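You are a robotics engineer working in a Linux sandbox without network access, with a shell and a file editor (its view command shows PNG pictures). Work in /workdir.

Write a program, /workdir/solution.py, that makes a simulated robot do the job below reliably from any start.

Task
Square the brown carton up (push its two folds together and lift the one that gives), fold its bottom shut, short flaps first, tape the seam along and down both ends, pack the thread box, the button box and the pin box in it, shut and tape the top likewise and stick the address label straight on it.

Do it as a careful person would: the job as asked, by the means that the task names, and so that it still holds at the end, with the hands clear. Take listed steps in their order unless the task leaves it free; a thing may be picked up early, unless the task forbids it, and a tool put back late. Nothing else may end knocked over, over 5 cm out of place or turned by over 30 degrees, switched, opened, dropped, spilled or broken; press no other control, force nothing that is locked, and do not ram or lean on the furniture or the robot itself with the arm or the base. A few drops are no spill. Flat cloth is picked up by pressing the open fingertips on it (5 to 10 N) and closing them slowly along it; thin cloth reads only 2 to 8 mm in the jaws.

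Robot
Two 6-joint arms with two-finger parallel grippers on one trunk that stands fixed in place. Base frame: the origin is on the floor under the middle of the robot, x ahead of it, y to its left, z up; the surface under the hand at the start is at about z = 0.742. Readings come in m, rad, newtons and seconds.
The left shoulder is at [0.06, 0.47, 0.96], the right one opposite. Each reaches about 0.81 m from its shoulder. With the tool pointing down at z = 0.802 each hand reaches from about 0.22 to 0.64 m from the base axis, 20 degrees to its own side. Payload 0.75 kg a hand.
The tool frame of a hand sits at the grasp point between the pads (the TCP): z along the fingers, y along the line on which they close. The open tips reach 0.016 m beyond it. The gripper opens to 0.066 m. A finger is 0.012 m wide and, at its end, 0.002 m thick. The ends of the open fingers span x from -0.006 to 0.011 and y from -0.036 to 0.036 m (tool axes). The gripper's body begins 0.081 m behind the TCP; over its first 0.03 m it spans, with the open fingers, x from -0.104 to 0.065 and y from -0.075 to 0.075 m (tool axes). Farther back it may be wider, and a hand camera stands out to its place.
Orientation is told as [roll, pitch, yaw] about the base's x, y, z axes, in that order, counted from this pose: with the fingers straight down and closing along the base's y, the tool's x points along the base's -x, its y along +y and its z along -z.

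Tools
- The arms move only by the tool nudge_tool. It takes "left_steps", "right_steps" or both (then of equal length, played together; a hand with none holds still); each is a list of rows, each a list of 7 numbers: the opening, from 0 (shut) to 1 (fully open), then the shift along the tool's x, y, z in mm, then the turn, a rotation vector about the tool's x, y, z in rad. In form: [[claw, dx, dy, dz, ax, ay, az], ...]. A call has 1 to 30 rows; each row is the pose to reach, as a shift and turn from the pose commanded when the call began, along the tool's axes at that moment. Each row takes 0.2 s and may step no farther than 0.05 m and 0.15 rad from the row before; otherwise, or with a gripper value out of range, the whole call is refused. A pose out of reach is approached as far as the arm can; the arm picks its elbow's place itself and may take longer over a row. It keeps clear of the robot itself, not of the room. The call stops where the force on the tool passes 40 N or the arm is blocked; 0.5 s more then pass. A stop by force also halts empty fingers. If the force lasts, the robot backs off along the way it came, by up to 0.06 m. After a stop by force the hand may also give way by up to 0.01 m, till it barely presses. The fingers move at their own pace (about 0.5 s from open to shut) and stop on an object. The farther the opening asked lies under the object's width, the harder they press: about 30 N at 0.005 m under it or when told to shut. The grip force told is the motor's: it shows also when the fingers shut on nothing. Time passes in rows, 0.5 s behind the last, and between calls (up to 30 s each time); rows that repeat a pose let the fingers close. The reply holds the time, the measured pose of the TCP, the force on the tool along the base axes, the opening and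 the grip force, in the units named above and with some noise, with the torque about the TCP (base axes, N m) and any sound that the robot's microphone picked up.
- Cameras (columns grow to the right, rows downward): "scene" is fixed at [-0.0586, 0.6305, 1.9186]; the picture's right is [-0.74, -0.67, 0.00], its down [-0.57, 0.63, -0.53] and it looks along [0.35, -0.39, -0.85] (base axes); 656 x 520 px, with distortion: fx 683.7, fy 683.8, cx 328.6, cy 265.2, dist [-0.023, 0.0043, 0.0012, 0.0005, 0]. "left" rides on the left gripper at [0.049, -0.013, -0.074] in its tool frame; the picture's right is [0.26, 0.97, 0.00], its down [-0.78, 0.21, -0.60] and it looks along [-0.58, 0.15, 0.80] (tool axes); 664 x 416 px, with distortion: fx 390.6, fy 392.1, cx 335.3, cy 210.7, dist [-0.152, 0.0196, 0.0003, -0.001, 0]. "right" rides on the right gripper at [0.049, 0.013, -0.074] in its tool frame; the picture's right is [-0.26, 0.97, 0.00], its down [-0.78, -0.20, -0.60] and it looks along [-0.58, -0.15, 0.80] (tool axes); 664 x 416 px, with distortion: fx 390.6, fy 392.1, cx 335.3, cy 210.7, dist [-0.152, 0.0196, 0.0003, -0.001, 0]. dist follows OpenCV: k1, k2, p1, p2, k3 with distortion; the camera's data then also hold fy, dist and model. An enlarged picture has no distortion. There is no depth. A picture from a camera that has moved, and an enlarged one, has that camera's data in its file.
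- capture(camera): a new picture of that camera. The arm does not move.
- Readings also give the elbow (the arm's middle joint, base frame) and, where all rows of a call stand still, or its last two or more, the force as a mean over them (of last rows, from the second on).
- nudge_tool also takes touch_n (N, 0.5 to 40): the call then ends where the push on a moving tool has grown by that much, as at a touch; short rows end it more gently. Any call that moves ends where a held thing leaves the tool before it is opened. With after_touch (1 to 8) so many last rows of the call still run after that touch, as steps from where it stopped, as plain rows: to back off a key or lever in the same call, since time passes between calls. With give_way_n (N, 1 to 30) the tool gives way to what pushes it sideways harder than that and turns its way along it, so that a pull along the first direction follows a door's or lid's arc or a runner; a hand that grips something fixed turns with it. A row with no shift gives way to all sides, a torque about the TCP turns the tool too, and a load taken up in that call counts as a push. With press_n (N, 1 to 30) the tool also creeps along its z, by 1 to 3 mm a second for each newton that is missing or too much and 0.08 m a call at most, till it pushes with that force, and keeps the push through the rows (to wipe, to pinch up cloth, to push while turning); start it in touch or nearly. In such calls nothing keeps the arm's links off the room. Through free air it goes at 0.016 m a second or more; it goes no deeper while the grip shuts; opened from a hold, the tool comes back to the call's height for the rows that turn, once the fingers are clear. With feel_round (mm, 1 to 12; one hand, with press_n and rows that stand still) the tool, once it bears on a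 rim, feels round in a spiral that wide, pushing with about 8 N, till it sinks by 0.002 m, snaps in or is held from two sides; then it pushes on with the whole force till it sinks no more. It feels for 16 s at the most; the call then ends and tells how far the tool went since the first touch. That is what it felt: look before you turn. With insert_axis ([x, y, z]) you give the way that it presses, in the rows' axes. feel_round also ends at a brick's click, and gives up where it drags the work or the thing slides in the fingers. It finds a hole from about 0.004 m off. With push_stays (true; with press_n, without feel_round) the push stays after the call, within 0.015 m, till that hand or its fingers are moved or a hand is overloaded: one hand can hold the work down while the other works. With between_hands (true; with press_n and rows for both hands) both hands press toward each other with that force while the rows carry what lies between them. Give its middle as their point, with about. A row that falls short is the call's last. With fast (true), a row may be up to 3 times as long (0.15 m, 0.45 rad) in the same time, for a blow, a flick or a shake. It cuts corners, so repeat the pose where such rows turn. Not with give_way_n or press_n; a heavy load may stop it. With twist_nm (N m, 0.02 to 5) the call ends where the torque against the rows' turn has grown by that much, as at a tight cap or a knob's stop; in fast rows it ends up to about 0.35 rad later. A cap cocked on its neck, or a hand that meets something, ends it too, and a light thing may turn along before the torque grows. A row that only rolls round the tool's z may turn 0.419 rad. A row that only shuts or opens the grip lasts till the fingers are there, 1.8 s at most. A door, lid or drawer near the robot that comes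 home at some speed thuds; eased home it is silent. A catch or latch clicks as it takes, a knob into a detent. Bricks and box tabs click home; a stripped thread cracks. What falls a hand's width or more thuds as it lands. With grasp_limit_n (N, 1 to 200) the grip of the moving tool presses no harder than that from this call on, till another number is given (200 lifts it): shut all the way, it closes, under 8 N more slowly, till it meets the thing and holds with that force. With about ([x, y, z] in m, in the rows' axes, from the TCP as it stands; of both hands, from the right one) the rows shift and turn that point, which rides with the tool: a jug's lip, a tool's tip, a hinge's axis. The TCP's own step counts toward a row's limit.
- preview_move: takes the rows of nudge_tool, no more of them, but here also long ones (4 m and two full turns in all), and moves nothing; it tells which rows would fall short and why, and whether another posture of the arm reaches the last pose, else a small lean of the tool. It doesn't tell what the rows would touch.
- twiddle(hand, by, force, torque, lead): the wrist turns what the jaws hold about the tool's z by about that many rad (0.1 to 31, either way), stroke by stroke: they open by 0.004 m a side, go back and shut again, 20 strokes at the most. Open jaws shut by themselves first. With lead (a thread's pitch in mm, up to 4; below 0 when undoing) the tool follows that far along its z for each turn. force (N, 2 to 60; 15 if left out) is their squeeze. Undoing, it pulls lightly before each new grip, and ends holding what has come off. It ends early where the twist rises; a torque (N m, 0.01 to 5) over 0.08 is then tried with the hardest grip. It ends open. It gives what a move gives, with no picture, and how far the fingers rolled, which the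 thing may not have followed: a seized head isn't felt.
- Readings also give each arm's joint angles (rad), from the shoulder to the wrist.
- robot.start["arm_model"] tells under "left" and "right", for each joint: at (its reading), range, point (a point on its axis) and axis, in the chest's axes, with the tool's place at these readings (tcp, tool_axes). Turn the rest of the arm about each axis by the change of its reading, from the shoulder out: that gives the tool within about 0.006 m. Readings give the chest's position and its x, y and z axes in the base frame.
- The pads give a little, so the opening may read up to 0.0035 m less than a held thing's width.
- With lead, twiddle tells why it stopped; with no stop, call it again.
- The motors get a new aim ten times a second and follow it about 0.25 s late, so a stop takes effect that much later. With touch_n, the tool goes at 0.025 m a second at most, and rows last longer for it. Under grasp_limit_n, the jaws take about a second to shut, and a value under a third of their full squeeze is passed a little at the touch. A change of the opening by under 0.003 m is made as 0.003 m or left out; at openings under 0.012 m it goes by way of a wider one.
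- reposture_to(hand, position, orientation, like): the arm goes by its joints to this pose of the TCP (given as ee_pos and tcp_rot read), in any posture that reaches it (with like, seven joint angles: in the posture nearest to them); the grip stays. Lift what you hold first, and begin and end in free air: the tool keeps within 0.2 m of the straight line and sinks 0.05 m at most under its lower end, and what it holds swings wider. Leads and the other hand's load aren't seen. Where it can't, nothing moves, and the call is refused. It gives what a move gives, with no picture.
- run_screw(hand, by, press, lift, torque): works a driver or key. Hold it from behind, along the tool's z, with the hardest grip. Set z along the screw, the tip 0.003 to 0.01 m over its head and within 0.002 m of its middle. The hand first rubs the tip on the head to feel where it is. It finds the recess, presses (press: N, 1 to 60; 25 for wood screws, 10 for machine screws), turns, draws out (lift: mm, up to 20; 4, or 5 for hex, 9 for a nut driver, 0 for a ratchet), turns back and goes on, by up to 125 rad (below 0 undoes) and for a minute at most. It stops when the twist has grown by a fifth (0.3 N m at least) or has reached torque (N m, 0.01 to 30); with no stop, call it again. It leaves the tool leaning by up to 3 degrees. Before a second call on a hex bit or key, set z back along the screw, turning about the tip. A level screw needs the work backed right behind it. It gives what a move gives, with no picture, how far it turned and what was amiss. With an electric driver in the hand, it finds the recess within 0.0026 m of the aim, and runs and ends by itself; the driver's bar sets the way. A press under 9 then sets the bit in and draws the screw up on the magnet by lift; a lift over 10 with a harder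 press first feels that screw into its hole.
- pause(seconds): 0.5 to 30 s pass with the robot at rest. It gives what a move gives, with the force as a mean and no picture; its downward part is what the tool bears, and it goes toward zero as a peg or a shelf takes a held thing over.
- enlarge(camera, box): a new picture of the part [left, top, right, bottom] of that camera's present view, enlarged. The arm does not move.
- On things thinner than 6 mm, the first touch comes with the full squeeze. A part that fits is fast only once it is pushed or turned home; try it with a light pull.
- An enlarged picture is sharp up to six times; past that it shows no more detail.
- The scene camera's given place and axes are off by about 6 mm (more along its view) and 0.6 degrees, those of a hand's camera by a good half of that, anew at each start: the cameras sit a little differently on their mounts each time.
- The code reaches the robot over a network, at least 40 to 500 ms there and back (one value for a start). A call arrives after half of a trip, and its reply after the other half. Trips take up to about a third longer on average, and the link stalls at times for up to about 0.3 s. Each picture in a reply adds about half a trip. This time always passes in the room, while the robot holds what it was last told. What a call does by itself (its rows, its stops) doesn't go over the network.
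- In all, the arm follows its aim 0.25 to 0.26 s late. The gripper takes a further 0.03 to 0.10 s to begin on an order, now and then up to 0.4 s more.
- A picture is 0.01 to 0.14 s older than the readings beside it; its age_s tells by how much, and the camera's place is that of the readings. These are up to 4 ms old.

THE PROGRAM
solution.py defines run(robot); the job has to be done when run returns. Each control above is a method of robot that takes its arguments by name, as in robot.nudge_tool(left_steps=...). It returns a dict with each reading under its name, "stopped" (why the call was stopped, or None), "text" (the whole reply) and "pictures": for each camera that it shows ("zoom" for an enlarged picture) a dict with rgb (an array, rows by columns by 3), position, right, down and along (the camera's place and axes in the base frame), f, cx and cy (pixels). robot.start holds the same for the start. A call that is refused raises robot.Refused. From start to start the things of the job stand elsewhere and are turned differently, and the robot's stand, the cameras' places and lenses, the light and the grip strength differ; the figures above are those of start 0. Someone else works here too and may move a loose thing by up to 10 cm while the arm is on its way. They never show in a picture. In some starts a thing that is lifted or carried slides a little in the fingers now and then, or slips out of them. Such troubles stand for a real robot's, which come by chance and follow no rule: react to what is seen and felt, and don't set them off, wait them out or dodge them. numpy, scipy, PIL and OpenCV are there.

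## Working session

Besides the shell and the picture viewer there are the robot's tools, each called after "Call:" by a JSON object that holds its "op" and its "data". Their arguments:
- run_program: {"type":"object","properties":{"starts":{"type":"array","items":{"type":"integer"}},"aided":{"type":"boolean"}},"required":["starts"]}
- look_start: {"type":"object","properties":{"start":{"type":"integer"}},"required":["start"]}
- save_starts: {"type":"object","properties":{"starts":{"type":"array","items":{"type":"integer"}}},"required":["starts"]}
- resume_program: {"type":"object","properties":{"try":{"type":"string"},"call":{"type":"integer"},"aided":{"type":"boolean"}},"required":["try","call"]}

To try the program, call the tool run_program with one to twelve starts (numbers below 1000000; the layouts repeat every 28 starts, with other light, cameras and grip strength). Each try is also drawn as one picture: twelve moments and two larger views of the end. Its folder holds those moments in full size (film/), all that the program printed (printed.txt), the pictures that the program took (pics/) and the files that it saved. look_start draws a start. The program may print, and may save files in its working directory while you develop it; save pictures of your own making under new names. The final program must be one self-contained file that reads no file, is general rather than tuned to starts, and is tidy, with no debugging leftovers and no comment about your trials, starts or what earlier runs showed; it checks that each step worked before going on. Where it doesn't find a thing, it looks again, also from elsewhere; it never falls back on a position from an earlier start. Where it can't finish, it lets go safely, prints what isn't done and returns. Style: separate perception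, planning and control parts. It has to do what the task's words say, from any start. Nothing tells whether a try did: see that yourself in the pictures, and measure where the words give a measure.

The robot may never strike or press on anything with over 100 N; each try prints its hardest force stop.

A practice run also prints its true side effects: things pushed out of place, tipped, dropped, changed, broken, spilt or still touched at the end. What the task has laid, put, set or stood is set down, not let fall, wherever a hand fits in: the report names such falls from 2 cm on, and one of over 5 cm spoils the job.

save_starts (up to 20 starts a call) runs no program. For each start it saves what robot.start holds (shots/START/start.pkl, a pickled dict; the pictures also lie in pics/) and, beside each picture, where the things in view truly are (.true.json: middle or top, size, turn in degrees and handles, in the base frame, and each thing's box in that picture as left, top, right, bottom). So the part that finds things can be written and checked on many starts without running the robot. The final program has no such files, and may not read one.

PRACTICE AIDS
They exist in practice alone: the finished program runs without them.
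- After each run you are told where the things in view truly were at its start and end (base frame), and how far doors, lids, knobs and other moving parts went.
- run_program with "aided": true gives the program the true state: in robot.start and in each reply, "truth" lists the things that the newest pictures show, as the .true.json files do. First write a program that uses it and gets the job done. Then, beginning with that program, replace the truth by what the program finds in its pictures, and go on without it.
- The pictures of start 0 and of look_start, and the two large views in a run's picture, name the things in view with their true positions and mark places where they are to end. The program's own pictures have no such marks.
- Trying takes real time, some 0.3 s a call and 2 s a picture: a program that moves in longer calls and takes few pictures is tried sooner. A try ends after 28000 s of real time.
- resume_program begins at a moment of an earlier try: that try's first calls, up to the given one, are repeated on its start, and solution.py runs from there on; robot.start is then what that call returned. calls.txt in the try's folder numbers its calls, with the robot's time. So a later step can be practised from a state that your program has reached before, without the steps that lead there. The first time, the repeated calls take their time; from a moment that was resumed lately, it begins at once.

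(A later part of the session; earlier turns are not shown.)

Call:
{"op": "run_program", "data": {"starts": [15], "aided": true}}

```text
start 15: the program crashed; ended at 13 s after 10 calls; force stops 0; side effects: none; picture: runs/038_start15/film.png
truly, at the start (base frame, m): brown carton middle [0.463, 0.07, 0.744], turned -90.0 degrees; thread box middle [0.415, 0.301, 0.757], turned -29.0 degrees; brown carton inside top [0.421, 0.07, 0.815], turned -90.0 degrees; button box middle [0.637, 0.262, 0.756], turned -46.0 degrees; pin box middle [0.379, 0.451, 0.753], turned -121.0 degrees; address label middle [0.354, -0.325, 0.815], turned -98.0 degrees; brown carton back bottom flap middle [0.378, -0.07, 0.753], turned to 0.0 degrees (shut 90.0, open 0.0); brown carton left bottom flap middle [0.383, 0.1, 0.75], turned to 0.0 degrees (shut 90.0, open 0.0); brown carton front bottom flap middle [0.379, 0.07, 0.744], turned to 0.0 degrees (shut 90.0, open 0.0); brown carton back wall middle [0.462, -0.07, 0.753], turned to 178.0 degrees (shut 90.0, open 0.0); brown carton left wall middle [0.463, 0.1, 0.75], turned to 2.0 degrees (shut 90.0, open 0.0); brown carton left top flap middle [0.543, 0.099, 0.75], turned to 0.0 degrees (shut 90.0, open 0.0); brown carton back top flap middle [0.546, -0.071, 0.753], turned to 0.0 degrees (shut 90.0, open 0.0); brown carton front top flap middle [0.547, 0.069, 0.744], turned to 0.0 degrees (shut 90.0, open 0.0); label feeder middle [0.386, -0.329, 0.777], turned -98.0 degrees
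truly, at the end (base frame, m): brown carton middle [0.463, 0.07, 0.744], turned -90.0 degrees; thread box middle [0.415, 0.301, 0.757], turned -29.0 degrees; brown carton inside top [0.421, 0.07, 0.815], turned -90.0 degrees; button box middle [0.637, 0.262, 0.756], turned -46.0 degrees; pin box middle [0.379, 0.451, 0.753], turned -121.0 degrees; address label middle [0.354, -0.325, 0.815], turned -98.0 degrees; blue tape gun middle [0.583, -0.398, 0.769], turned 109.0 degrees; brown carton left bottom flap middle [0.383, 0.1, 0.75], turned to 0.0 degrees (shut 90.0, open 0.0); label feeder middle [0.386, -0.329, 0.777], turned -98.0 degrees; brown carton left wall middle [0.463, 0.1, 0.75], turned to 2.0 degrees (shut 90.0, open 0.0); brown carton front bottom flap middle [0.379, 0.07, 0.744], turned to 0.0 degrees (shut 90.0, open 0.0); brown carton left top flap middle [0.543, 0.099, 0.75], turned to 0.0 degrees (shut 90.0, open 0.0); brown carton front top flap middle [0.547, 0.069, 0.744], turned to 0.0 degrees (shut 90.0, open 0.0); brown carton back bottom flap middle [0.378, -0.07, 0.753], turned to 0.0 degrees (shut 90.0, open 0.0); brown carton back top flap middle [0.546, -0.071, 0.753], turned to 0.0 degrees (shut 90.0, open 0.0); brown carton back wall middle [0.462, -0.07, 0.753], turned to 178.0 degrees (shut 90.0, open 0.0)
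truly, parts that move: brown carton back bottom flap turns from 90 (shut) to 0 (open) degrees: 0 at the start, 0 to 0 on the way, 0 at the end; brown carton left bottom flap turns from 90 (shut) to 0 (open) degrees: 0 at the start, 0 to 0 on the way, 0 at the end; brown carton front bottom flap turns from 90 (shut) to 0 (open) degrees: 0 at the start, 0 to 0 on the way, 0 at the end; brown carton back wall turns from 90 (shut) to 0 (open) degrees: 178 at the start, 178 to 178 on the way, 178 at the end; brown carton left wall turns from 90 (shut) to 0 (open) degrees: 2 at the start, 2 to 2 on the way, 2 at the end; brown carton left top flap turns from 90 (shut) to 0 (open) degrees: 0 at the start, 0 to 0 on the way, 0 at the end; brown carton back top flap turns from 90 (shut) to 0 (open) degrees: 0 at the start, 0 to 0 on the way, 0 at the end; brown carton front top flap turns from 90 (shut) to 0 (open) degrees: 0 at the start, 0 to 0 on the way, 0 at the end
Traceback (most recent call last):
  File "solution.py", line 13, in run
    route(b,'right',P+.07*Z,R,.6); b.go(right=(P+.02*Z,R)); b.settle('right'); b.go(right=(P,R),v=.01); gun('at'); b.go(right=(None,None,0),hold=4); gun('shut')
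                                                                               ~~~~^^^^^^^^^^^^^^^^^^^
  File "/workdir/dev/lib.py", line 104, in go
    if q2 is None or (q2<LO).any() or (q2>HI).any(): raise RuntimeError(f'{h} unreachable row {i}/{len(path[h])} {p} {q2}')
                                                     ^^^^^^^^^^^^^^^^^^^^^^^^^^^^^^^^^^^^^^^^^^^^^^^^^^^^^^^^^^^^^^^^^^^^^^
RuntimeError: right unreachable row 0/2 [ 0.6152 -0.4377  0.774 ] [-0.1235  1.2346  0.5475  0.5275  1.6373  1.0762]
```

```bash
cd /workdir && dev/L 150 | grep -v check; dev/V 4 0.55 'zoom'
```

```text
/workdir/runs/038_start15
--- -0.048 34 [ 0.583 -0.398  0.769] 109.0Traceback (most recent call last):
  File "/workdir/dev/mont.py", line 6, in <module>
    w=max(i.width for i in ims); h=max(i.height for i in ims)
ValueError: max() iterable argument is empty
```

View /workdir/view/a.png

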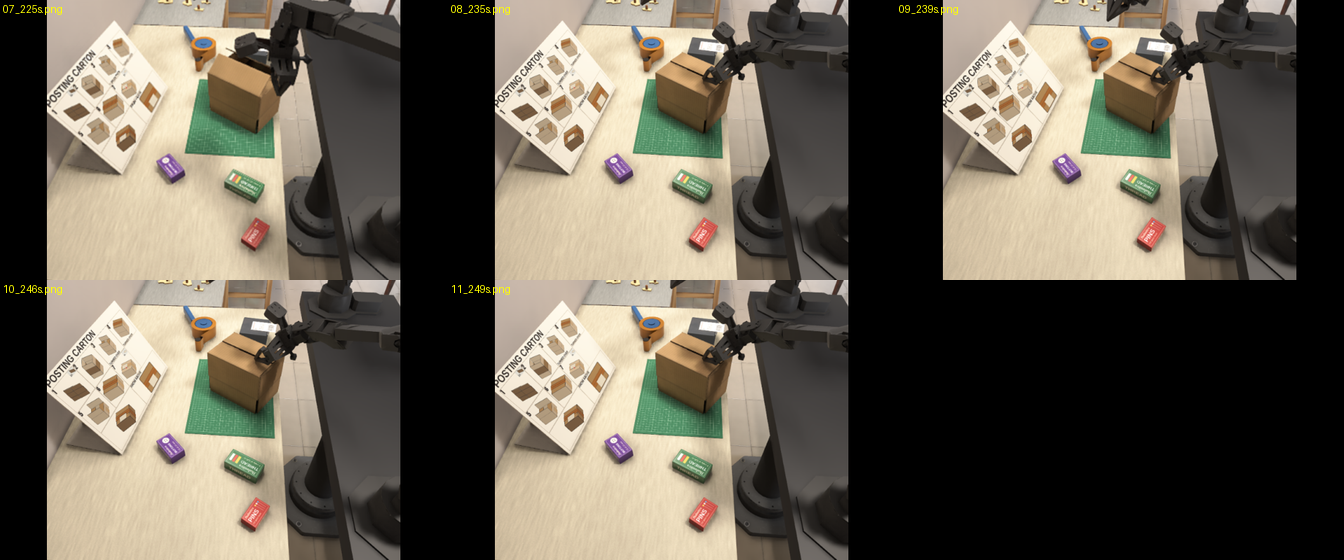

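```bash
cd /workdir; ls runs | tail -20; wc -l dev/*.py solution.py
```

```text
019_start15
020_start15
021_start15
022_start15
023_start15
024_start15
025_start15
026_start15
027_start15
028_start15
029_start15
030_start15
031_start15
032_start15
033_start15
034_start15
035_start15
036_start15
037_start15
038_start15
   43 dev/fake.py
   17 dev/fitk.py
  188 dev/lib.py
   53 dev/model.py
   11 dev/mont.py
  108 dev/plan.py
   17 dev/rect.py
   62 dev/steps.py
   10 dev/tab.py
   17 solution.py
  526 total
```

```bash
cd /workdir; cat dev/lib.py
```

```text
import numpy as np, pickle, os, sys
from scipy.spatial.transform import Rotation as Rot
np.set_printoptions(precision=4,suppress=True,linewidth=200)
A=np.array
R0=np.diag([-1.,1,-1]); X,Y,Z=np.eye(3)
def unit(v): v=A(v,float); return v/np.linalg.norm(v)
def rv(v): return Rot.from_rotvec(v).as_matrix()
def lg(R): return Rot.from_matrix(R).as_rotvec()
def Rz(a): return rv([0,0,np.radians(a)])
def Rx(a): return rv([np.radians(a),0,0])
def Ry(a): return rv([0,np.radians(a),0])
def from_rpy(r): return Rot.from_euler('xyz',r).as_matrix()@R0
def to_rpy(R): return Rot.from_matrix(R@R0).as_euler('xyz')
def ori(head,tilt,roll=0):
    """tool leaning by tilt from straight down, tip toward heading head; roll about own z"""
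    return Rz(head)@Ry(-tilt)@R0@Rz(roll)
def zy(z,y):
    z=unit(z); y=unit(A(y,float)-z*np.dot(y,z)); return np.column_stack([np.cross(y,z),y,z])
SH={'left':A([.06,.47,.96]),'right':A([.06,-.47,.96])}
LO=A([-3.05,-1.815,.035,-3.05,-1.83,-3.05]); HI=A([3.05,1.2217,3.1,3.05,2.199,3.05])
def ik(side,p,R,near=None):
    w=A(p)-0.2*R[:,2]-SH[side]; az=np.arctan2(w[1],w[0]); r=np.hypot(w[0],w[1]); d=np.hypot(r,w[2])
    if d>0.6055: return None
    a=np.arctan2(r,w[2])-np.arccos((0.3058**2+d*d-.09)/(2*.3058*d))
    f=np.arctan2(r-.3058*np.sin(a),w[2]-.3058*np.cos(a))
    q1=a-.196; q3=f-q1
    M=(rv([0,0,az])@rv([0,f,0])).T@R
    e=A([np.arctan2(M[1,2],M[0,2]),np.arccos(np.clip(M[2,2],-1,1)),np.arctan2(M[2,1],-M[2,0])])
    n=A([0,1,0.]) if near is None else near[3:]
    c=[n+(x-n+np.pi)%(2*np.pi)-np.pi for x in (e,A([e[0]+np.pi,-e[1],e[2]+np.pi]))]
    return np.r_[az,q1,q3,min(c,key=lambda x:np.abs(x-n).sum())]
def chain(side,q):
    S=SH[side]; Ra=rv([0,0,q[0]]); ay=Ra[:,1]
    E=S+Ra@rv([0,q[1]+.196,0])[:,2]*.3058; F=Ra@rv([0,q[1]+q[2],0]); W=E+.3*F[:,2]
    G=F@rv([0,0,q[3]]); Rt=G@rv([0,q[4],0]); P=W+.2*Rt[:,2]
    return A([Z,ay,ay,F[:,2],G[:,1],Rt[:,2]]),A([S,S,E,W,W,W]),P,Rt@rv([0,0,q[5]])
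def fk(side,q): return chain(side,q)[2:]
def jac(side,q):
    ax,pt,P,R=chain(side,q); return np.c_[np.cross(ax,P-pt),ax].T
KP=A([75,380,400,65,170,30.]); FR=A([.003,.013,.007,.004,.005,.007])
LOAD={'left':(0,np.zeros(3)),'right':(0,np.zeros(3))}
def grav(side,q):
    ax,pt,P,R=chain(side,q); S,E,W=pt[0],pt[2],pt[3]; t=np.zeros(6)
    for m,c,n in ((.79,S+(E-S)*.69,2),(.73,E+(W-E)*.62,4),(.705,W+.1*R[:,2]-.008*R[:,0],6),(LOAD[side][0],P+R@LOAD[side][1],6)):
        t[:n]+=(ax[:n]*np.cross(c-pt[:n],[0,0,-9.81*m])).sum(1)
    return t
LOG=open('log.txt','a',buffering=1); TR=open('trace.pkl','ab')
def log(*a): print(*a,file=LOG)
SKIP=('left_','right_','time_s','chest','left joints','right joints','stops so far')
class Bot:
    """aim: where the hand is meant to be (as read); cmd: pose commanded; push: force it is meant to exert"""
    KEYS=('cmd','aim','grip','n','dir','push','mem','bias')
    def __init__(s,robot,state=None):
        s.r=robot; s.last=robot.start; s.n=0; s.mem={}
        if state: s.__dict__.update(pickle.load(open(state,'rb')))
        else:
            s.cmd={h:(A(s.last[h+'_ee_pos']),R0.copy()) for h in SH}; s.grip={h:1. for h in SH}
            s.aim={h:s.pose(h) for h in SH}; s.dir={h:np.zeros(6) for h in SH}; s.push={h:np.zeros(3) for h in SH}
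            s.mem['scene']=robot.start['pictures']['scene']
            s.bias={h:np.zeros(6) for h in SH}
            for h in SH: s.sync(h,s.pose(h)[0]+.02*Z,R0)
    def sync(s,h,p,R,**k):
        s.call('reposture_to',hand=h,position=[float(x) for x in p],orientation=[float(x) for x in to_rpy(R)],**k)
        s.cmd[h]=(A(p,float),R.copy()); s.aim[h]=s.pose(h); s.push[h]=np.zeros(3); s.bias[h]=np.zeros(6)
        q=s.q(h); s.dir[h]=np.clip((ik(h,p,R,q)-q+grav(h,q)/KP)/FR,-1,1)
    def settle(s,*hs,tol=.001,n=3):
        for i in range(n):
            W={}
            for h in hs:
                p,R=s.pose(h)
                if np.linalg.norm(p-s.aim[h][0])>tol:
                    q=s.q(h); e=ik(h,*s.aim[h],q)-q; e[np.abs(e)<.001]=0
                    d=np.where(e!=0,np.sign(e),s.dir[h]); s.bias[h]=s.bias[h]+e*np.where(d*s.dir[h]>0,1,.5); s.dir[h]=d; W[h]=s.aim[h]
            if not W: break
            s.go(**W)
    def save(s,name):
        pickle.dump({k:getattr(s,k) for k in s.KEYS},open(name+'.pkl','wb')); log('CKPT',name,'call',s.n); pickle.dump(s.last.get('truth',[]),open(name+'.truth','wb'))
    def call(s,name,**k):
        r=getattr(s.r,name)(**k); s.n+=1
        if 'left_ee_pos' in r: s.last=r
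        if name=='nudge_tool': pickle.dump((s.n,k,s.cmd,{a:b for a,b in r.items() if a!='pictures'}),TR); TR.flush()
        return r
    def pose(s,h): return A(s.last[h+'_ee_pos']),from_rpy(s.last[h+'_tcp_rot'])
    def q(s,h): return A(s.last[h+'_joint angles'])[[0,1,3,4,5,6]]*(A([-1,1,1,-1,1,-1]) if h=='left' else 1)
    def force(s,h): return A(s.last[h+'_contact_force'])
    def go(s,left=None,right=None,v=0.03,w=0.12,hold=0,**opt):
        """left/right: (p,R[,grip[,push]]) or list of these, of equal length"""
        W={h:(x if isinstance(x,list) else [x]) for h,x in (('left',left),('right',right)) if x is not None}
        cur={h:(*s.aim[h],s.grip[h],s.push[h]) for h in W}; path={h:[] for h in W}
        for i in range(len(next(iter(W.values())))):
            n=1; nx={}
            for h in W:
                t=tuple(W[h][i])+(None,)*3; nx[h]=tuple(c if a is None else A(a,float) for a,c in zip(t,cur[h]))
                n=max(n,*(int(np.ceil(x-1e-6)) for x in (np.linalg.norm(nx[h][0]-cur[h][0])/v,np.linalg.norm(lg(cur[h][1].T@nx[h][1]))/w,np.linalg.norm(nx[h][3]-cur[h][3])/4)))
            for h in W:
                (p0,Ra,g0,f0),(p1,Rb,g1,f1)=cur[h],nx[h]; d=lg(Ra.T@Rb)
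                path[h]+=[(p0+(p1-p0)*k/n,Ra@rv(d*k/n),g1,f0+(f1-f0)*k/n) for k in range(1,n+1)]
            cur=nx
        C={}
        for h in W:
            path[h]+=[path[h][-1]]*hold; q=ik(h,*s.aim[h],s.q(h)); d=s.dir[h]; C[h]=[]; prev=s.cmd[h]; f0=s.push[h]
            for i,(p,R,g,f) in enumerate(path[h]):
                q2=ik(h,p,R,q)
                if q2 is None or (q2<LO).any() or (q2>HI).any(): raise RuntimeError(f'{h} unreachable row {i}/{len(path[h])} {p} {q2}')
                if np.abs(q2-q).max()>.6: log('   fast joint',h,i,q,q2)
                d=np.clip(d+(q2-q+jac(h,q2)[:3].T@(f-f0)/KP)/.003,-1,1); q=q2; f0=f
                pc,Rc=fk(h,q+(jac(h,q)[:3].T@f-grav(h,q))/KP+FR*d+s.bias[h])
                e=pc-prev[0]; t=lg(prev[1].T@Rc); prev=(prev[0]+e*min(1,.049/max(1e-9,np.linalg.norm(e))),prev[1]@rv(t*min(1,.148/max(1e-9,np.linalg.norm(t)))))
                C[h].append((*prev,g,d))
        N=len(path[h]); k=int(np.ceil(N/30)); m=int(np.ceil(N/k))
        for a in range(0,N,m):
            kw=dict(opt)
            for h in W:
                p0,Ra=s.cmd[h]
                kw[h+'_steps']=[[float(g),*map(float,1000*Ra.T@(p-p0)),*map(float,lg(Ra.T@R))] for p,R,g,d in C[h][a:a+m]]
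            r=s.call('nudge_tool',**kw)
            extra=[l[:130] for l in r['text'].split('\n') if l and not l.startswith(SKIP) and 'as much as was asked' not in l]
            if extra: log('   !',s.n,extra)
            for h in W:
                rows=C[h][a:a+m]; i=len(rows)-1
                if r['stopped'] or 'out of reach' in r['text']:
                    pm=s.pose(h)[0]; P=A([s.cmd[h][0]]+[x[0] for x in rows]); best=None
                    for j in range(len(rows)):
                        e=P[j+1]-P[j]; t=np.clip((pm-P[j])@e/max(e@e,1e-12),0,1); x=P[j]+t*e
                        if best is None or np.linalg.norm(x-pm)<best[0]: best=(np.linalg.norm(x-pm),j,x)
                    i=best[1]; s.cmd[h]=(best[2],rows[i][1]); s.aim[h]=(pm,path[h][a+i][1]); s.push[h]=np.zeros(3)
                else: s.cmd[h]=rows[i][:2]; s.aim[h]=path[h][a+i][:2]; s.push[h]=path[h][a+i][3]
                s.grip[h]=rows[i][2]; s.dir[h]=rows[i][3]
            if 'commanded pose is now the measured' in r['text']:
                s.cmd={h:s.pose(h) for h in SH}; s.aim=dict(s.cmd); s.push={h:np.zeros(3) for h in SH}
            if r['stopped'] or 'out of reach' in r['text']: return r
        return r
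    def goq(s,h,p,R,g=None,near=None,**k):
        q0=ik(h,*s.aim[h],s.q(h)); q1=ik(h,p,R,q0 if near is None else near); n=int(np.abs(q1-q0).max()/.08)+1
        return s.go(**{h:[(*fk(h,q0+(q1-q0)*i/n),g) for i in range(1,n+1)]},**k)
    def by(s,h,d,**k): return s.go(**{h:(s.aim[h][0]+d,None)},**k)
    def feel(s,h,d,dist=.03,step=.003):
        """steps along d till the hand stays behind; returns where it stopped"""
        d=unit(d); s.by(h,step*d); lag0=(s.aim[h][0]-s.pose(h)[0])@d
        for i in range(int(dist/step)):
            s.by(h,step*d); lag=(s.aim[h][0]-s.pose(h)[0])@d
            if lag-lag0>step*.9: log('      feel',h,s.pose(h)[0],round(lag*1000,1),s.force(h).round(1)); return s.pose(h)[0]
            lag0=min(lag,lag0+.0005)
    def show(s,tag='',*hs):
        o=f'[{s.n}] {tag} '
        for h in hs or SH:
            p,R=s.pose(h); o+=f"{h[0]} p{p} e{np.round((p-s.aim[h][0])*1000).astype(int)} r{np.round(np.degrees(lg(R@s.aim[h][1].T))).astype(int)} F{s.force(h).round().astype(int)} g{s.last[h+'_grip_width']*1000:.0f} | "
        log(o)
    def truth(s): return {t['name']:t for t in s.last.get('truth',[])}
    def cap(s,c='scene'):
        r=s.call('capture',camera=c); s.last=dict(s.last,truth=r.get('truth',[])); return r['pictures'][c]
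    def zoom(s,p,rad,c='scene',cam=None):
        cam=cam or s.mem['scene']; d=A(p)-cam['position']; z=d@cam['along']; u=cam['f']*(d@cam['right'])/z+cam['cx']; v=cam['f']*(d@cam['down'])/z+cam['cy']; k=cam['f']*rad/z
        H,Wd=cam['rgb'].shape[:2]
        r=s.call('enlarge',camera=c,box=[int(max(0,u-k*1.25)),int(max(0,v-k)),int(min(Wd,u+k*1.25)),int(min(H,v+k))]); s.last=dict(s.last,truth=r.get('truth',[])); return r['pictures']['zoom']
    def angles(s,tag=''):
        T=s.truth(); o=' '.join(f"{''.join(w[0] if w!='back' else 'K' for w in n.split()[2:])}={t['now']:.0f}" for n,t in sorted(T.items()) if 'now' in t and (abs(t['now'])>.9 and 'back wall' not in n))
        c=T.get('brown carton'); log('     ',tag,o, (c['centre'],c['yaw'],c['tilt']) if c else '')
def tip(p,R,d=0.016): return A(p,float)-d*R[:,2]
def tube(b):
    """truth: A corner on the table, u, v, wall angle"""
    b.cap(); T=b.truth(); c=T['brown carton']; u=Rz(c['yaw'])[:,0]; C=A(c['centre']); C[2]=.7454
    th=T['brown carton left wall']['now'] if 'brown carton left wall' in T else 180-T['brown carton back wall']['now']
    return C-.1*u,u,np.cross(Z,u),th,c['yaw']
def wall(u,t): t=np.radians(t); return np.cos(t)*u+np.sin(t)*Z

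ROLLER=A([.141,-.0505,0]); 
def gunR(w,beta):
    W=Rz(w)[:,0]; T=np.cross(Z,W); g=-wall(T,beta); return np.column_stack([g,np.cross(-W,g),-W])
def gun_pose(t,R):
    """pose of the gun from its truth, R: first guess"""
    from scipy.optimize import least_squares
    c=A(t['centre']); h=A(t['handles'][0])-c
    def f(x):
        Q=rv(x)@R; g=Q[:,0]
        return np.r_[(Q@[-.094,-.0175,0]-h)/.001,(Q[2,2]-np.cos(np.radians(t['tilt'])))/.01,g@Rz(t['yaw'])[:,1]/.01,x/.5]
    Q=rv(least_squares(f,np.zeros(3)).x)@R; return c+Q@ROLLER,Q

def margin(side,path,near=None):
    """worst joint margin and least |wrist pitch| along poses"""
    q=near; m=9; s=9
    for p,R,*_ in path:
        q=ik(side,p,R,q)
        if q is None: return -9,0,None
        m=min(m,(q-LO).min(),(HI-q).min()); s=min(s,abs(q[4]))
    return round(m,2),round(s,2),q
def lerp(a,b,n):
    d=lg(a[1].T@b[1]); return [(a[0]+(b[0]-a[0])*k/n,a[1]@rv(d*k/n)) for k in range(1,n+1)]
```

```bash
cd /workdir; cat dev/plan.py dev/steps.py; echo ------; cat solution.py; echo -----; cat runs/037_start15/solution.py
```

```text
from lib import *
def _rot(axis,a):
    c,s=np.cos(a),np.sin(a); M=np.zeros((len(a),3,3)); i,j=(axis+1)%3,(axis+2)%3
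    M[:,axis,axis]=1; M[:,i,i]=M[:,j,j]=c; M[:,j,i]=s; M[:,i,j]=-s; return M
def hand_balls(side,g):
    h=.033*g; B=[]
    for s in (-1,1): B+=[(.003,s*(h+.001),.011,.006),(.002,s*(h+.003),-.002,.010),(.002,s*(h+.005),-.018,.014),(.001,s*(h+.008),-.038,.02),(0,s*(h+.008),-.06,.024)]
    B+=[(x,y,-.093,.019) for x in (-.016,.017) for y in (-.062,-.031,0,.031,.062)]
    B+=[(.05,-.013 if side=='left' else .013,-.082,.019),(-.096,0,-.116,.031),(-.056,0,-.11,.025)]+[(0,0,z,.042) for z in (-.135,-.168,-.2)]
    return A(B)
def balls(side,Q,g,extra=None):
    Q=np.atleast_2d(Q); S=SH[side]; Ra=_rot(2,Q[:,0]); E=S+.3058*(Ra@_rot(1,Q[:,1]+.196))[:,:,2]; F=Ra@_rot(1,Q[:,1]+Q[:,2]); W=E+.3*F[:,:,2]
    R=F@_rot(2,Q[:,3])@_rot(1,Q[:,4])@_rot(2,Q[:,5]); P=W+.2*R[:,:,2]; H=hand_balls(side,g)
    if extra is not None: H=np.vstack([H,extra])
    t=np.linspace(0,.85,7)[None,:,None]
    return np.concatenate([P[:,None]+np.einsum('nij,kj->nki',R,H[:,:3]),E[:,None]+t*(W-E)[:,None]],1),np.r_[H[:,3],np.full(7,.036)]
def gaps(C,r,boxes):
    out={}
    for k,(c,half,R) in boxes.items():
        d=np.abs((C-c)@R)-half; out[k]=(np.linalg.norm(np.maximum(d,0),axis=-1)+np.minimum(d.max(-1),0)-r).min(-1)
    return out
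FIXED={'table':(A([.7,0,.542]),A([.5,1.2,.2]),np.eye(3)),'stand':(A([-.03,0,.63]),A([.2,.7,.195]),np.eye(3))}
def room(b,skip=()):
    B=dict(FIXED); B.update(b.mem.get('boxes',{})); return {k:v for k,v in B.items() if k not in skip}
def note(b):
    """truth -> boxes"""
    B=b.mem.setdefault('boxes',{'poster':(A([.9,0,.9]),A([.15,.3,.16]),np.eye(3))}); T=b.truth(); pts=[]
    for n,t in T.items():
        if n in('thread box','button box','pin box','label feeder','blue tape gun') and 'size' in t: B[n]=(A(t['centre']),A(t['size'])/2+(.02,.02,0 ) * A(n=='label feeder'),Rz(t['yaw']))
        if 'carton' in n and 'pivot' in t:
            c,p,ax=A(t['centre']),A(t['pivot']),unit(t['axis']); d=c-p; d-=ax*(d@ax); L=np.linalg.norm(d); d/=L
            w=.048 if 'wall' in n else .1 if ('front' in n or 'back' in n) else .068
            B[n]=(c,A([L,w,.002]),np.column_stack([d,ax,np.cross(d,ax)]))
    if 'brown carton' in T:
        t=T['brown carton']; u=Rz(t['yaw'])[:,0]; f=T.get('brown carton front top flap') or T.get('brown carton front bottom flap')
        if f: d=A(f['pivot'])-t['centre']; d=unit(d-u*(d@u)); B['brown carton front wall']=(A(t['centre']),A([.1,.048,.002]),np.column_stack([u,d,np.cross(u,d)]))
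    return B
def other(h): return 'left' if h=='right' else 'right'
def clear(b,h,Q,g,boxes,extra=None,oq=None,name=False):
    C,r=balls(h,Q,g,extra); G=gaps(C,r,boxes); o=other(h); C2,r2=balls(o,b.q(o) if oq is None else oq,b.grip[o],b.mem.get('held'+o))
    G['arm']=(np.linalg.norm(C[:,:,None]-C2[:,None],axis=-1)-r[:,None]-r2).min((1,2))
    if name: return sorted((int(1000*v.min()),k.replace('brown carton ','')) for k,v in G.items())[:3]
    return np.min(list(G.values()),0)
QLO=LO+.08; QHI=HI-.06; QLO[4]=.2; QLO[0],QHI[0]=-1.9,1.9; QLO[2]=.3
def ikp(h,p,R):
    q=ik(h,p,R,A([0,0,0,0,1.,0]))
    if q is None: return None
    if q[4]<0: q[3:]=q[3]+np.pi,-q[4],q[5]+np.pi
    q[3:]=(q[3:]+np.pi)%(2*np.pi)-np.pi; return q
WQ=A([.5,.5,.4,.2,.25,.12])
def route(b,h,p,R,g=None,skip=(),room_m=.025,seed=0):
    g=b.grip[h] if g is None else g; gg=max(g,b.grip[h]); B=room(b,skip); ex=b.mem.get('held'+h)
    q0=ik(h,*b.aim[h],b.q(h)); q1=ikp(h,p,R)
    if q1 is None or (q1<LO).any() or (q1>HI).any(): raise RuntimeError(f'{h} goal unreachable {p} {q1}')
    c0,c1=clear(b,h,A([q0,q1]),gg,B,ex); rng=np.random.default_rng(seed)
    dist=lambda a,c: np.linalg.norm((a-c)*WQ,axis=-1)
    def free(a,c):
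        Q=np.linspace(a,c,int(dist(a,c)/.012)+2)
        need=np.minimum(room_m,np.minimum(c0-.002+.15*dist(Q,q0),c1-.002+.15*dist(Q,q1))); return (clear(b,h,Q,gg,B,ex)>=need).all()
    path=[q0,q1]
    if not free(q0,q1):
        trees=[([q0],[-1]),([q1],[-1])]; path=None
        for it in range(3000):
            (N,par),(M,pm)=trees[it%2],trees[1-it%2]
            x=np.clip(q0+(q1-q0)*rng.random()+rng.normal(size=6)*(.06+it/4000)/WQ,QLO,QHI); i=dist(A(N),x).argmin(); x=N[i]+(x-N[i])*min(1,.12/dist(x,N[i]))
            if not free(N[i],x): continue
            N.append(x); par.append(i); j=dist(A(M),x).argmin()
            if free(x,M[j]):
                def back(N,par,i): return [] if i<0 else back(N,par,par[i])+[N[i]]
                path=back(N,par,len(N)-1)+back(M,pm,j)[::-1]; path=path[::-1] if it%2 else path; break
        if path is None: raise RuntimeError(f'{h} no route {c0} {c1} {clear(b,h,A([q0]),gg,B,ex,name=True)} {clear(b,h,A([q1]),gg,B,ex,name=True)}')
        for it in range(40):
            i,j=np.sort(rng.integers(0,len(path)-1,2))
            if i==j: continue
            x=path[i]+(path[i+1]-path[i])*rng.random()*(it%2); y=path[j+1]+(path[j]-path[j+1])*rng.random()*(it%2)
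            if free(x,y): path=path[:i+1]+[x,y]*(it%2)+path[j+1:]
    Q=[x for a,c in zip(path,path[1:]) for x in np.linspace(a,c,int(max(dist(a,c)/.03,np.abs(a-c).max()/.12))+2)[1:]]
    return b.go(**{h:[(*fk(h,x),g) for x in Q]},v=.04,w=.14)
def check(b,tag,skip=(),**W):
    """log joint margins and clearances of pose lists"""
    Q={}
    for h,L in W.items():
        q=ikp(h,*L[0][:2]); Q[h]=[]
        for x in L:
            q=ik(h,*x[:2],q) if q is not None else None
            if q is None: log('   check',tag,h,'UNREACHABLE',x[0]); return
            Q[h].append(q)
        Q[h]=A(Q[h])
    for h,L in W.items():
        g=L[-1][2] if len(L[-1])>2 and L[-1][2] is not None else b.grip[h]
        log('   check',tag,h,'margin',min((Q[h]-LO).min(),(HI-Q[h]).min()).round(2),'pitch',np.abs(Q[h][:,4]).min().round(2),clear(b,h,Q[h],g,room(b,skip),b.mem.get('held'+h),Q.get(other(h)),name=True))
def carton(b):
    """truth of the standing carton: centre at hinge height of the upper flaps, u, v(=Z x u), which flaps are up"""
    b.cap(); note(b); T=b.truth(); W=[A(T[k]['centre']) for k in ('brown carton','brown carton back wall')]
    C=(W[0]+W[1])/2; u=Rz((T['brown carton']['yaw']+100)%180-100)[:,0]; return C+.048*Z,u,np.cross(Z,u)
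def head(n): return np.degrees(np.arctan2(n[1],n[0]))
def within(h,T,R,off=(0,0,.016),reach=.583):
    """leans R about the tool point off, which is at T, till the wrist is in reach"""
    for i in range(60):
        a=-R@(A(off)+[0,0,.2]); w=T+a-SH[h]
        if np.linalg.norm(w)<=reach: break
        R=rv(unit(np.cross(w,a))*.015)@R
    return R
def padpose(h,H,n,ang,r,tilt,g,lean=0,off=.002,roll=None):
    """outer fingertip on a flap hinged at H, folding toward n"""
    t=np.radians(ang); R=rv(np.radians(lean)*n)@ori(head(n),tilt,roll or (-90 if h=='left' else 90)); o=A([.003,-.033*g*np.sign(R[:,1]@n),.016])
    T=H+r*(np.sin(t)*n+np.cos(t)*Z)+off*(-np.cos(t)*n+np.sin(t)*Z); R=within(h,T,R,o)
    return T-R@o,R,g
from plan import *
def st(b,tag,pic=False,rad=.17):
    b.zoom(A([.43,0,.88]),rad) if pic else b.cap(); b.show(tag); b.angles(); note(b)
FAKE=os.getcwd()=='/tmp/fake'
def frame(b):
    if FAKE and 'C' in b.mem: return b.mem['C']
    return carton(b)
def stand_up(b,C,yaw):
    a,u,v,th,_=tube(b); note(b)
    if FAKE: a,u,v,th=A([.4647,.18,.7454]),-Y,X,83
    roof=a+.05*u+.14*wall(u,th); R=zy(v,Z); G=tip(roof-.033*v,R)
    route(b,'left',G-.11*v,R,.5); b.settle('left')
    b.go(left=(G,R),v=.02); b.go(left=(G,R,0),hold=3); b.go(left=(G+.07*Z,R),v=.02)
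    u=Rz(yaw)[:,0]; v=np.cross(Z,u); R2=zy(-Z,v); G2=tip(C+.07*v-.033*u+.151*Z,R2)
    P=lerp((G+.07*Z,R),(G2+.025*Z,R2),2); b.go(left=[(P[0][0]+.03*Z,P[0][1]),P[1]]); b.settle('left')
    b.go(left=(G2+.005*Z,R2),v=.01)
    b.go(left=(None,None,.4),hold=3); b.go(left=[(G2+.04*Z,rv(-.25*v)@R2),(G2+.11*Z,rv(-.5*v)@R2)])
    b.mem['C']=(C+.167*Z,u,v)
def short_flaps(b,end='bottom'):
    C,u,v=frame(b); N={'left':u,'right':-u}; LEAN={'left':0,'right':-11}
    SK=[f'brown carton {h} {end} flap' for h in SH]
    def at(h,ang,r,tilt,g,F=0):
        t=np.radians(ang); n=N[h]
        return (*padpose(h,C-.1017*n-.004*Z+.02*v,n,ang,r,tilt,g,LEAN[h]),F*(np.cos(t)*n-np.sin(t)*Z))
    def both(L,**k):
        W={h:[at(h,*a) for a in L] for h in SH}; check(b,str(L[-1]),SK,**W); b.go(**W,**k)
    for h in SH: route(b,h,*at(h,-12,.088,22,.7)[:3])
    b.settle('left','right'); both([(-16,.055,22,.7)]); st(b,'ready')
    both([(0,.053,22,.7),(20,.053,22,.7,3),(45,.052,22,.7,4)],v=.01); st(b,'45')
    both([(70,.05,22,.5,4),(90,.046,22,.2,4),(115,.042,20,0,5),(135,.04,15,0,5),(160,.036,12,0,6)],v=.01); b.call('pause',seconds=15); st(b,'deep',1)
    both([(135,.04,15,0,3),(110,.04,20,0,0),(80,.04,22,0),(45,.06,22,0),(20,.11,22,0)]); st(b,'back',1)
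def long_flaps(b,end='bottom'):
    C,u,v=frame(b); N={'left':-v,'right':v}; LEAN={'left':-22,'right':0}
    SK=[f'brown carton {h} {end} flap' for h in ('front','back','left','right')]
    def at(h,ang,r,tilt,g,F=0):
        t=np.radians(ang); n=N[h]
        return (*padpose(h,C-.0717*n,n,ang,r,tilt,g,LEAN[h]),F*(np.cos(t)*n-np.sin(t)*Z))
    def both(L,**k):
        W={h:[at(h,*a) for a in L] for h in SH}; check(b,str(L[-1]),SK,**W); b.go(**W,**k)
    for h in SH: route(b,h,*at(h,-10,.095,30,.7)[:3])
    b.settle('left','right'); both([(-16,.052,30,.7)]); st(b,'ready')
    both([(0,.05,30,.7),(25,.05,30,.7,4)],v=.01); st(b,'25',1); both([(45,.05,35,.5,5)],v=.01); st(b,'45')
    both([(70,.048,38,.3,5),(92,.045,38,.1,6)],v=.01); b.call('pause',seconds=12); st(b,'90',1)
    both([(70,.048,38,.1,2),(40,.05,35,.1,0),(10,.08,35,.1)]); st(b,'back',1)
GR=A([[.753,.049,.6562],[.0721,-.9974,-.0082],[.654,.0535,-.7546]]); GR=rv(lg(GR)); GP=A([.1635,.0568,.1197])
GUNBALLS=A([[0,0,0,.03],[-.009,.025,0,.03],[-.05,.02,0,.035],[-.104,.058,0,.062],[-.18,.035,0,.03],[-.27,.033,0,.022]])
def gun_at(b,P,w,beta): R=gunR(w,beta)@b.mem['gR'].T; return P-R@b.mem['gp'],R
def hold_gun(b,gR,gp):
    b.mem['gR'],b.mem['gp']=gR,gp; LOAD['right']=(.45,gp+gR@[-.11,.05,0]); b.mem['heldright']=np.c_[gp+GUNBALLS[:,:3]@gR.T,GUNBALLS[:,3]]
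def gun_state(b,tag,learn=False):
    b.cap(); T=b.truth(); t=T.get('blue tape gun'); b.show(tag); p,R=b.pose('right'); b.angles()
    if t and not FAKE:
        P,Q=gun_pose(t,R@b.mem['gR']); C,u,v=b.mem['C']
        log('      roller uvz',(A([u,v,Z])@(P-C)*1000).round(),'inhand',np.degrees(lg(b.mem['gR'].T@R.T@Q)).round(0),'axis',np.degrees(A([u,Z])@Q[:,2]).round(),'beta',np.degrees(np.arctan2(-Q[2,0],Q[:,0]@u)).round(),[(k,x['centre'],x.get('size')) for k,x in T.items() if 'tape' in k and 'gun' not in k])
        if learn: hold_gun(b,R.T@Q,R.T@(P-p))
def take_gun(b,G,yaw):
    R=ori(yaw,20,180); P=G+Rz(yaw)@[-.062,-.0175,0]; P[2]=.764
    route(b,'right',P-.09*R[:,2],R,.8); b.go(right=(P,R)); b.settle('right'); b.go(right=(None,None,0),hold=4); b.mem['gunhome']=(P,R)
    LOAD['right']=(.45,A([.08,0,.05])); b.by('right',.05*Z,v=.01); b.by('right',.09*Z,v=.02); hold_gun(b,GR,GP); b.mem['boxes'].pop('blue tape gun',0)
def hold_both(b,s=-.04,F=9):
    C,u,v=b.mem['C']; R=ori(head(u),45,0); P=tip(C+s*u+.003*Z,R)
    route(b,'left',P+.06*Z,R,1.); b.settle('left'); b.go(left=[(P+.03*Z,R,1,0*Z),(P,R,1,-5*Z),(P,R,1,-F*Z)],v=.01)
------
import sys; sys.path.insert(0,'/workdir/dev')
from steps import *
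def run(robot):
    b=Bot(robot); b.go(left=([.4,.25,.95],R0),right=([.4,-.25,1.0],R0)); b.cap(); note(b)
    def gun(tag):
        t=b.truth().get('blue tape gun')
        if not t: b.cap(); t=b.truth().get('blue tape gun')
        p,R=b.pose('right'); P,Q=gun_pose(t,Rz(t['yaw'])@Ry(t['tilt']))
        log(tag,'z %.3f'%p[2],'tilt',t['tilt'],'yaw',t['yaw'],'tcp in gun',((Q.T@(p-P)+ROLLER)*1000).round(),'w %.1f'%(b.last['right_grip_width']*1000)); return t
    for g,tilt in ((-.048,34),(-.055,30),(-.062,20),(-.044,34)):
        b.cap(); t=b.truth()['blue tape gun']; G=A(t['centre']); yaw=t['yaw']; log('---',g,tilt,G,yaw)
        R=ori(yaw,tilt,180); P=G+Rz(yaw)@[g,-.0175,0]; P[2]=.764
        route(b,'right',P+.07*Z,R,.6); b.go(right=(P+.02*Z,R)); b.settle('right'); b.go(right=(P,R),v=.01); gun('at'); b.go(right=(None,None,0),hold=4); gun('shut')
        LOAD['right']=(.45,A([.05,0,.03]))
        for z in (.02,.04,.06,.09,.12): b.go(right=(P+z*Z,R),v=.005); gun('up')
        b.zoom(G+.1*Z,.14); b.call('pause',seconds=10); gun('10 s')
        b.go(right=(P+.06*Z,R),v=.01); b.go(right=(P,R),v=.005); gun('down'); LOAD['right']=(0,np.zeros(3)); b.go(right=(P,R,.6),hold=3); b.go(right=[(P+.07*Z,R),(A([.45,-.4,.95]),R)])
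-----
import sys; sys.path.insert(0,'/workdir/dev')
from steps import *
def run(robot):
    b=Bot(robot,'/workdir/runs/036_start15/long.pkl'); C,u,v=b.mem['C']=carton(b); w=head(v)
    route(b,'left',A([.35,.2,1.03]),R0); take_gun(b,A([.583,-.398,.769]),109)
    def at(s,z,be,F=(0,0)): return (*gun_at(b,C+s*u+z*Z,w,be),0,F[0]*u+F[1]*Z)
    route(b,'right',*at(.16,-.02,85)[:2]); hold_both(b); b.settle('right'); C,u,v=b.mem['C']=carton(b); gun_state(b,'ready',1)
    b.go(right=at(.135,-.045,85)); b.settle('right'); gun_state(b,'near',1); b.save('near')
    cam=b.cap('left')
    def look(): b.zoom(C+.06*u,.12)
    b.go(right=[at(.115,-.045,85),at(.115,-.045,85,(-5,0))],v=.005); gun_state(b,'wall'); look(); b.call('pause',seconds=1)
    b.go(right=at(.115,-.02,85,(-5,0)),v=.005); gun_state(b,'up'); look()
    b.go(right=[at(.115,0,85,(-5,0)),at(.111,.011,85,(-4,-4)),at(.1,.015,85,(0,-7))],v=.005); gun_state(b,'edge'); look()
    b.go(right=at(.05,.015,85,(0,-8)),v=.005); gun_state(b,'top'); look(); b.cap('left'); b.save('top')
```

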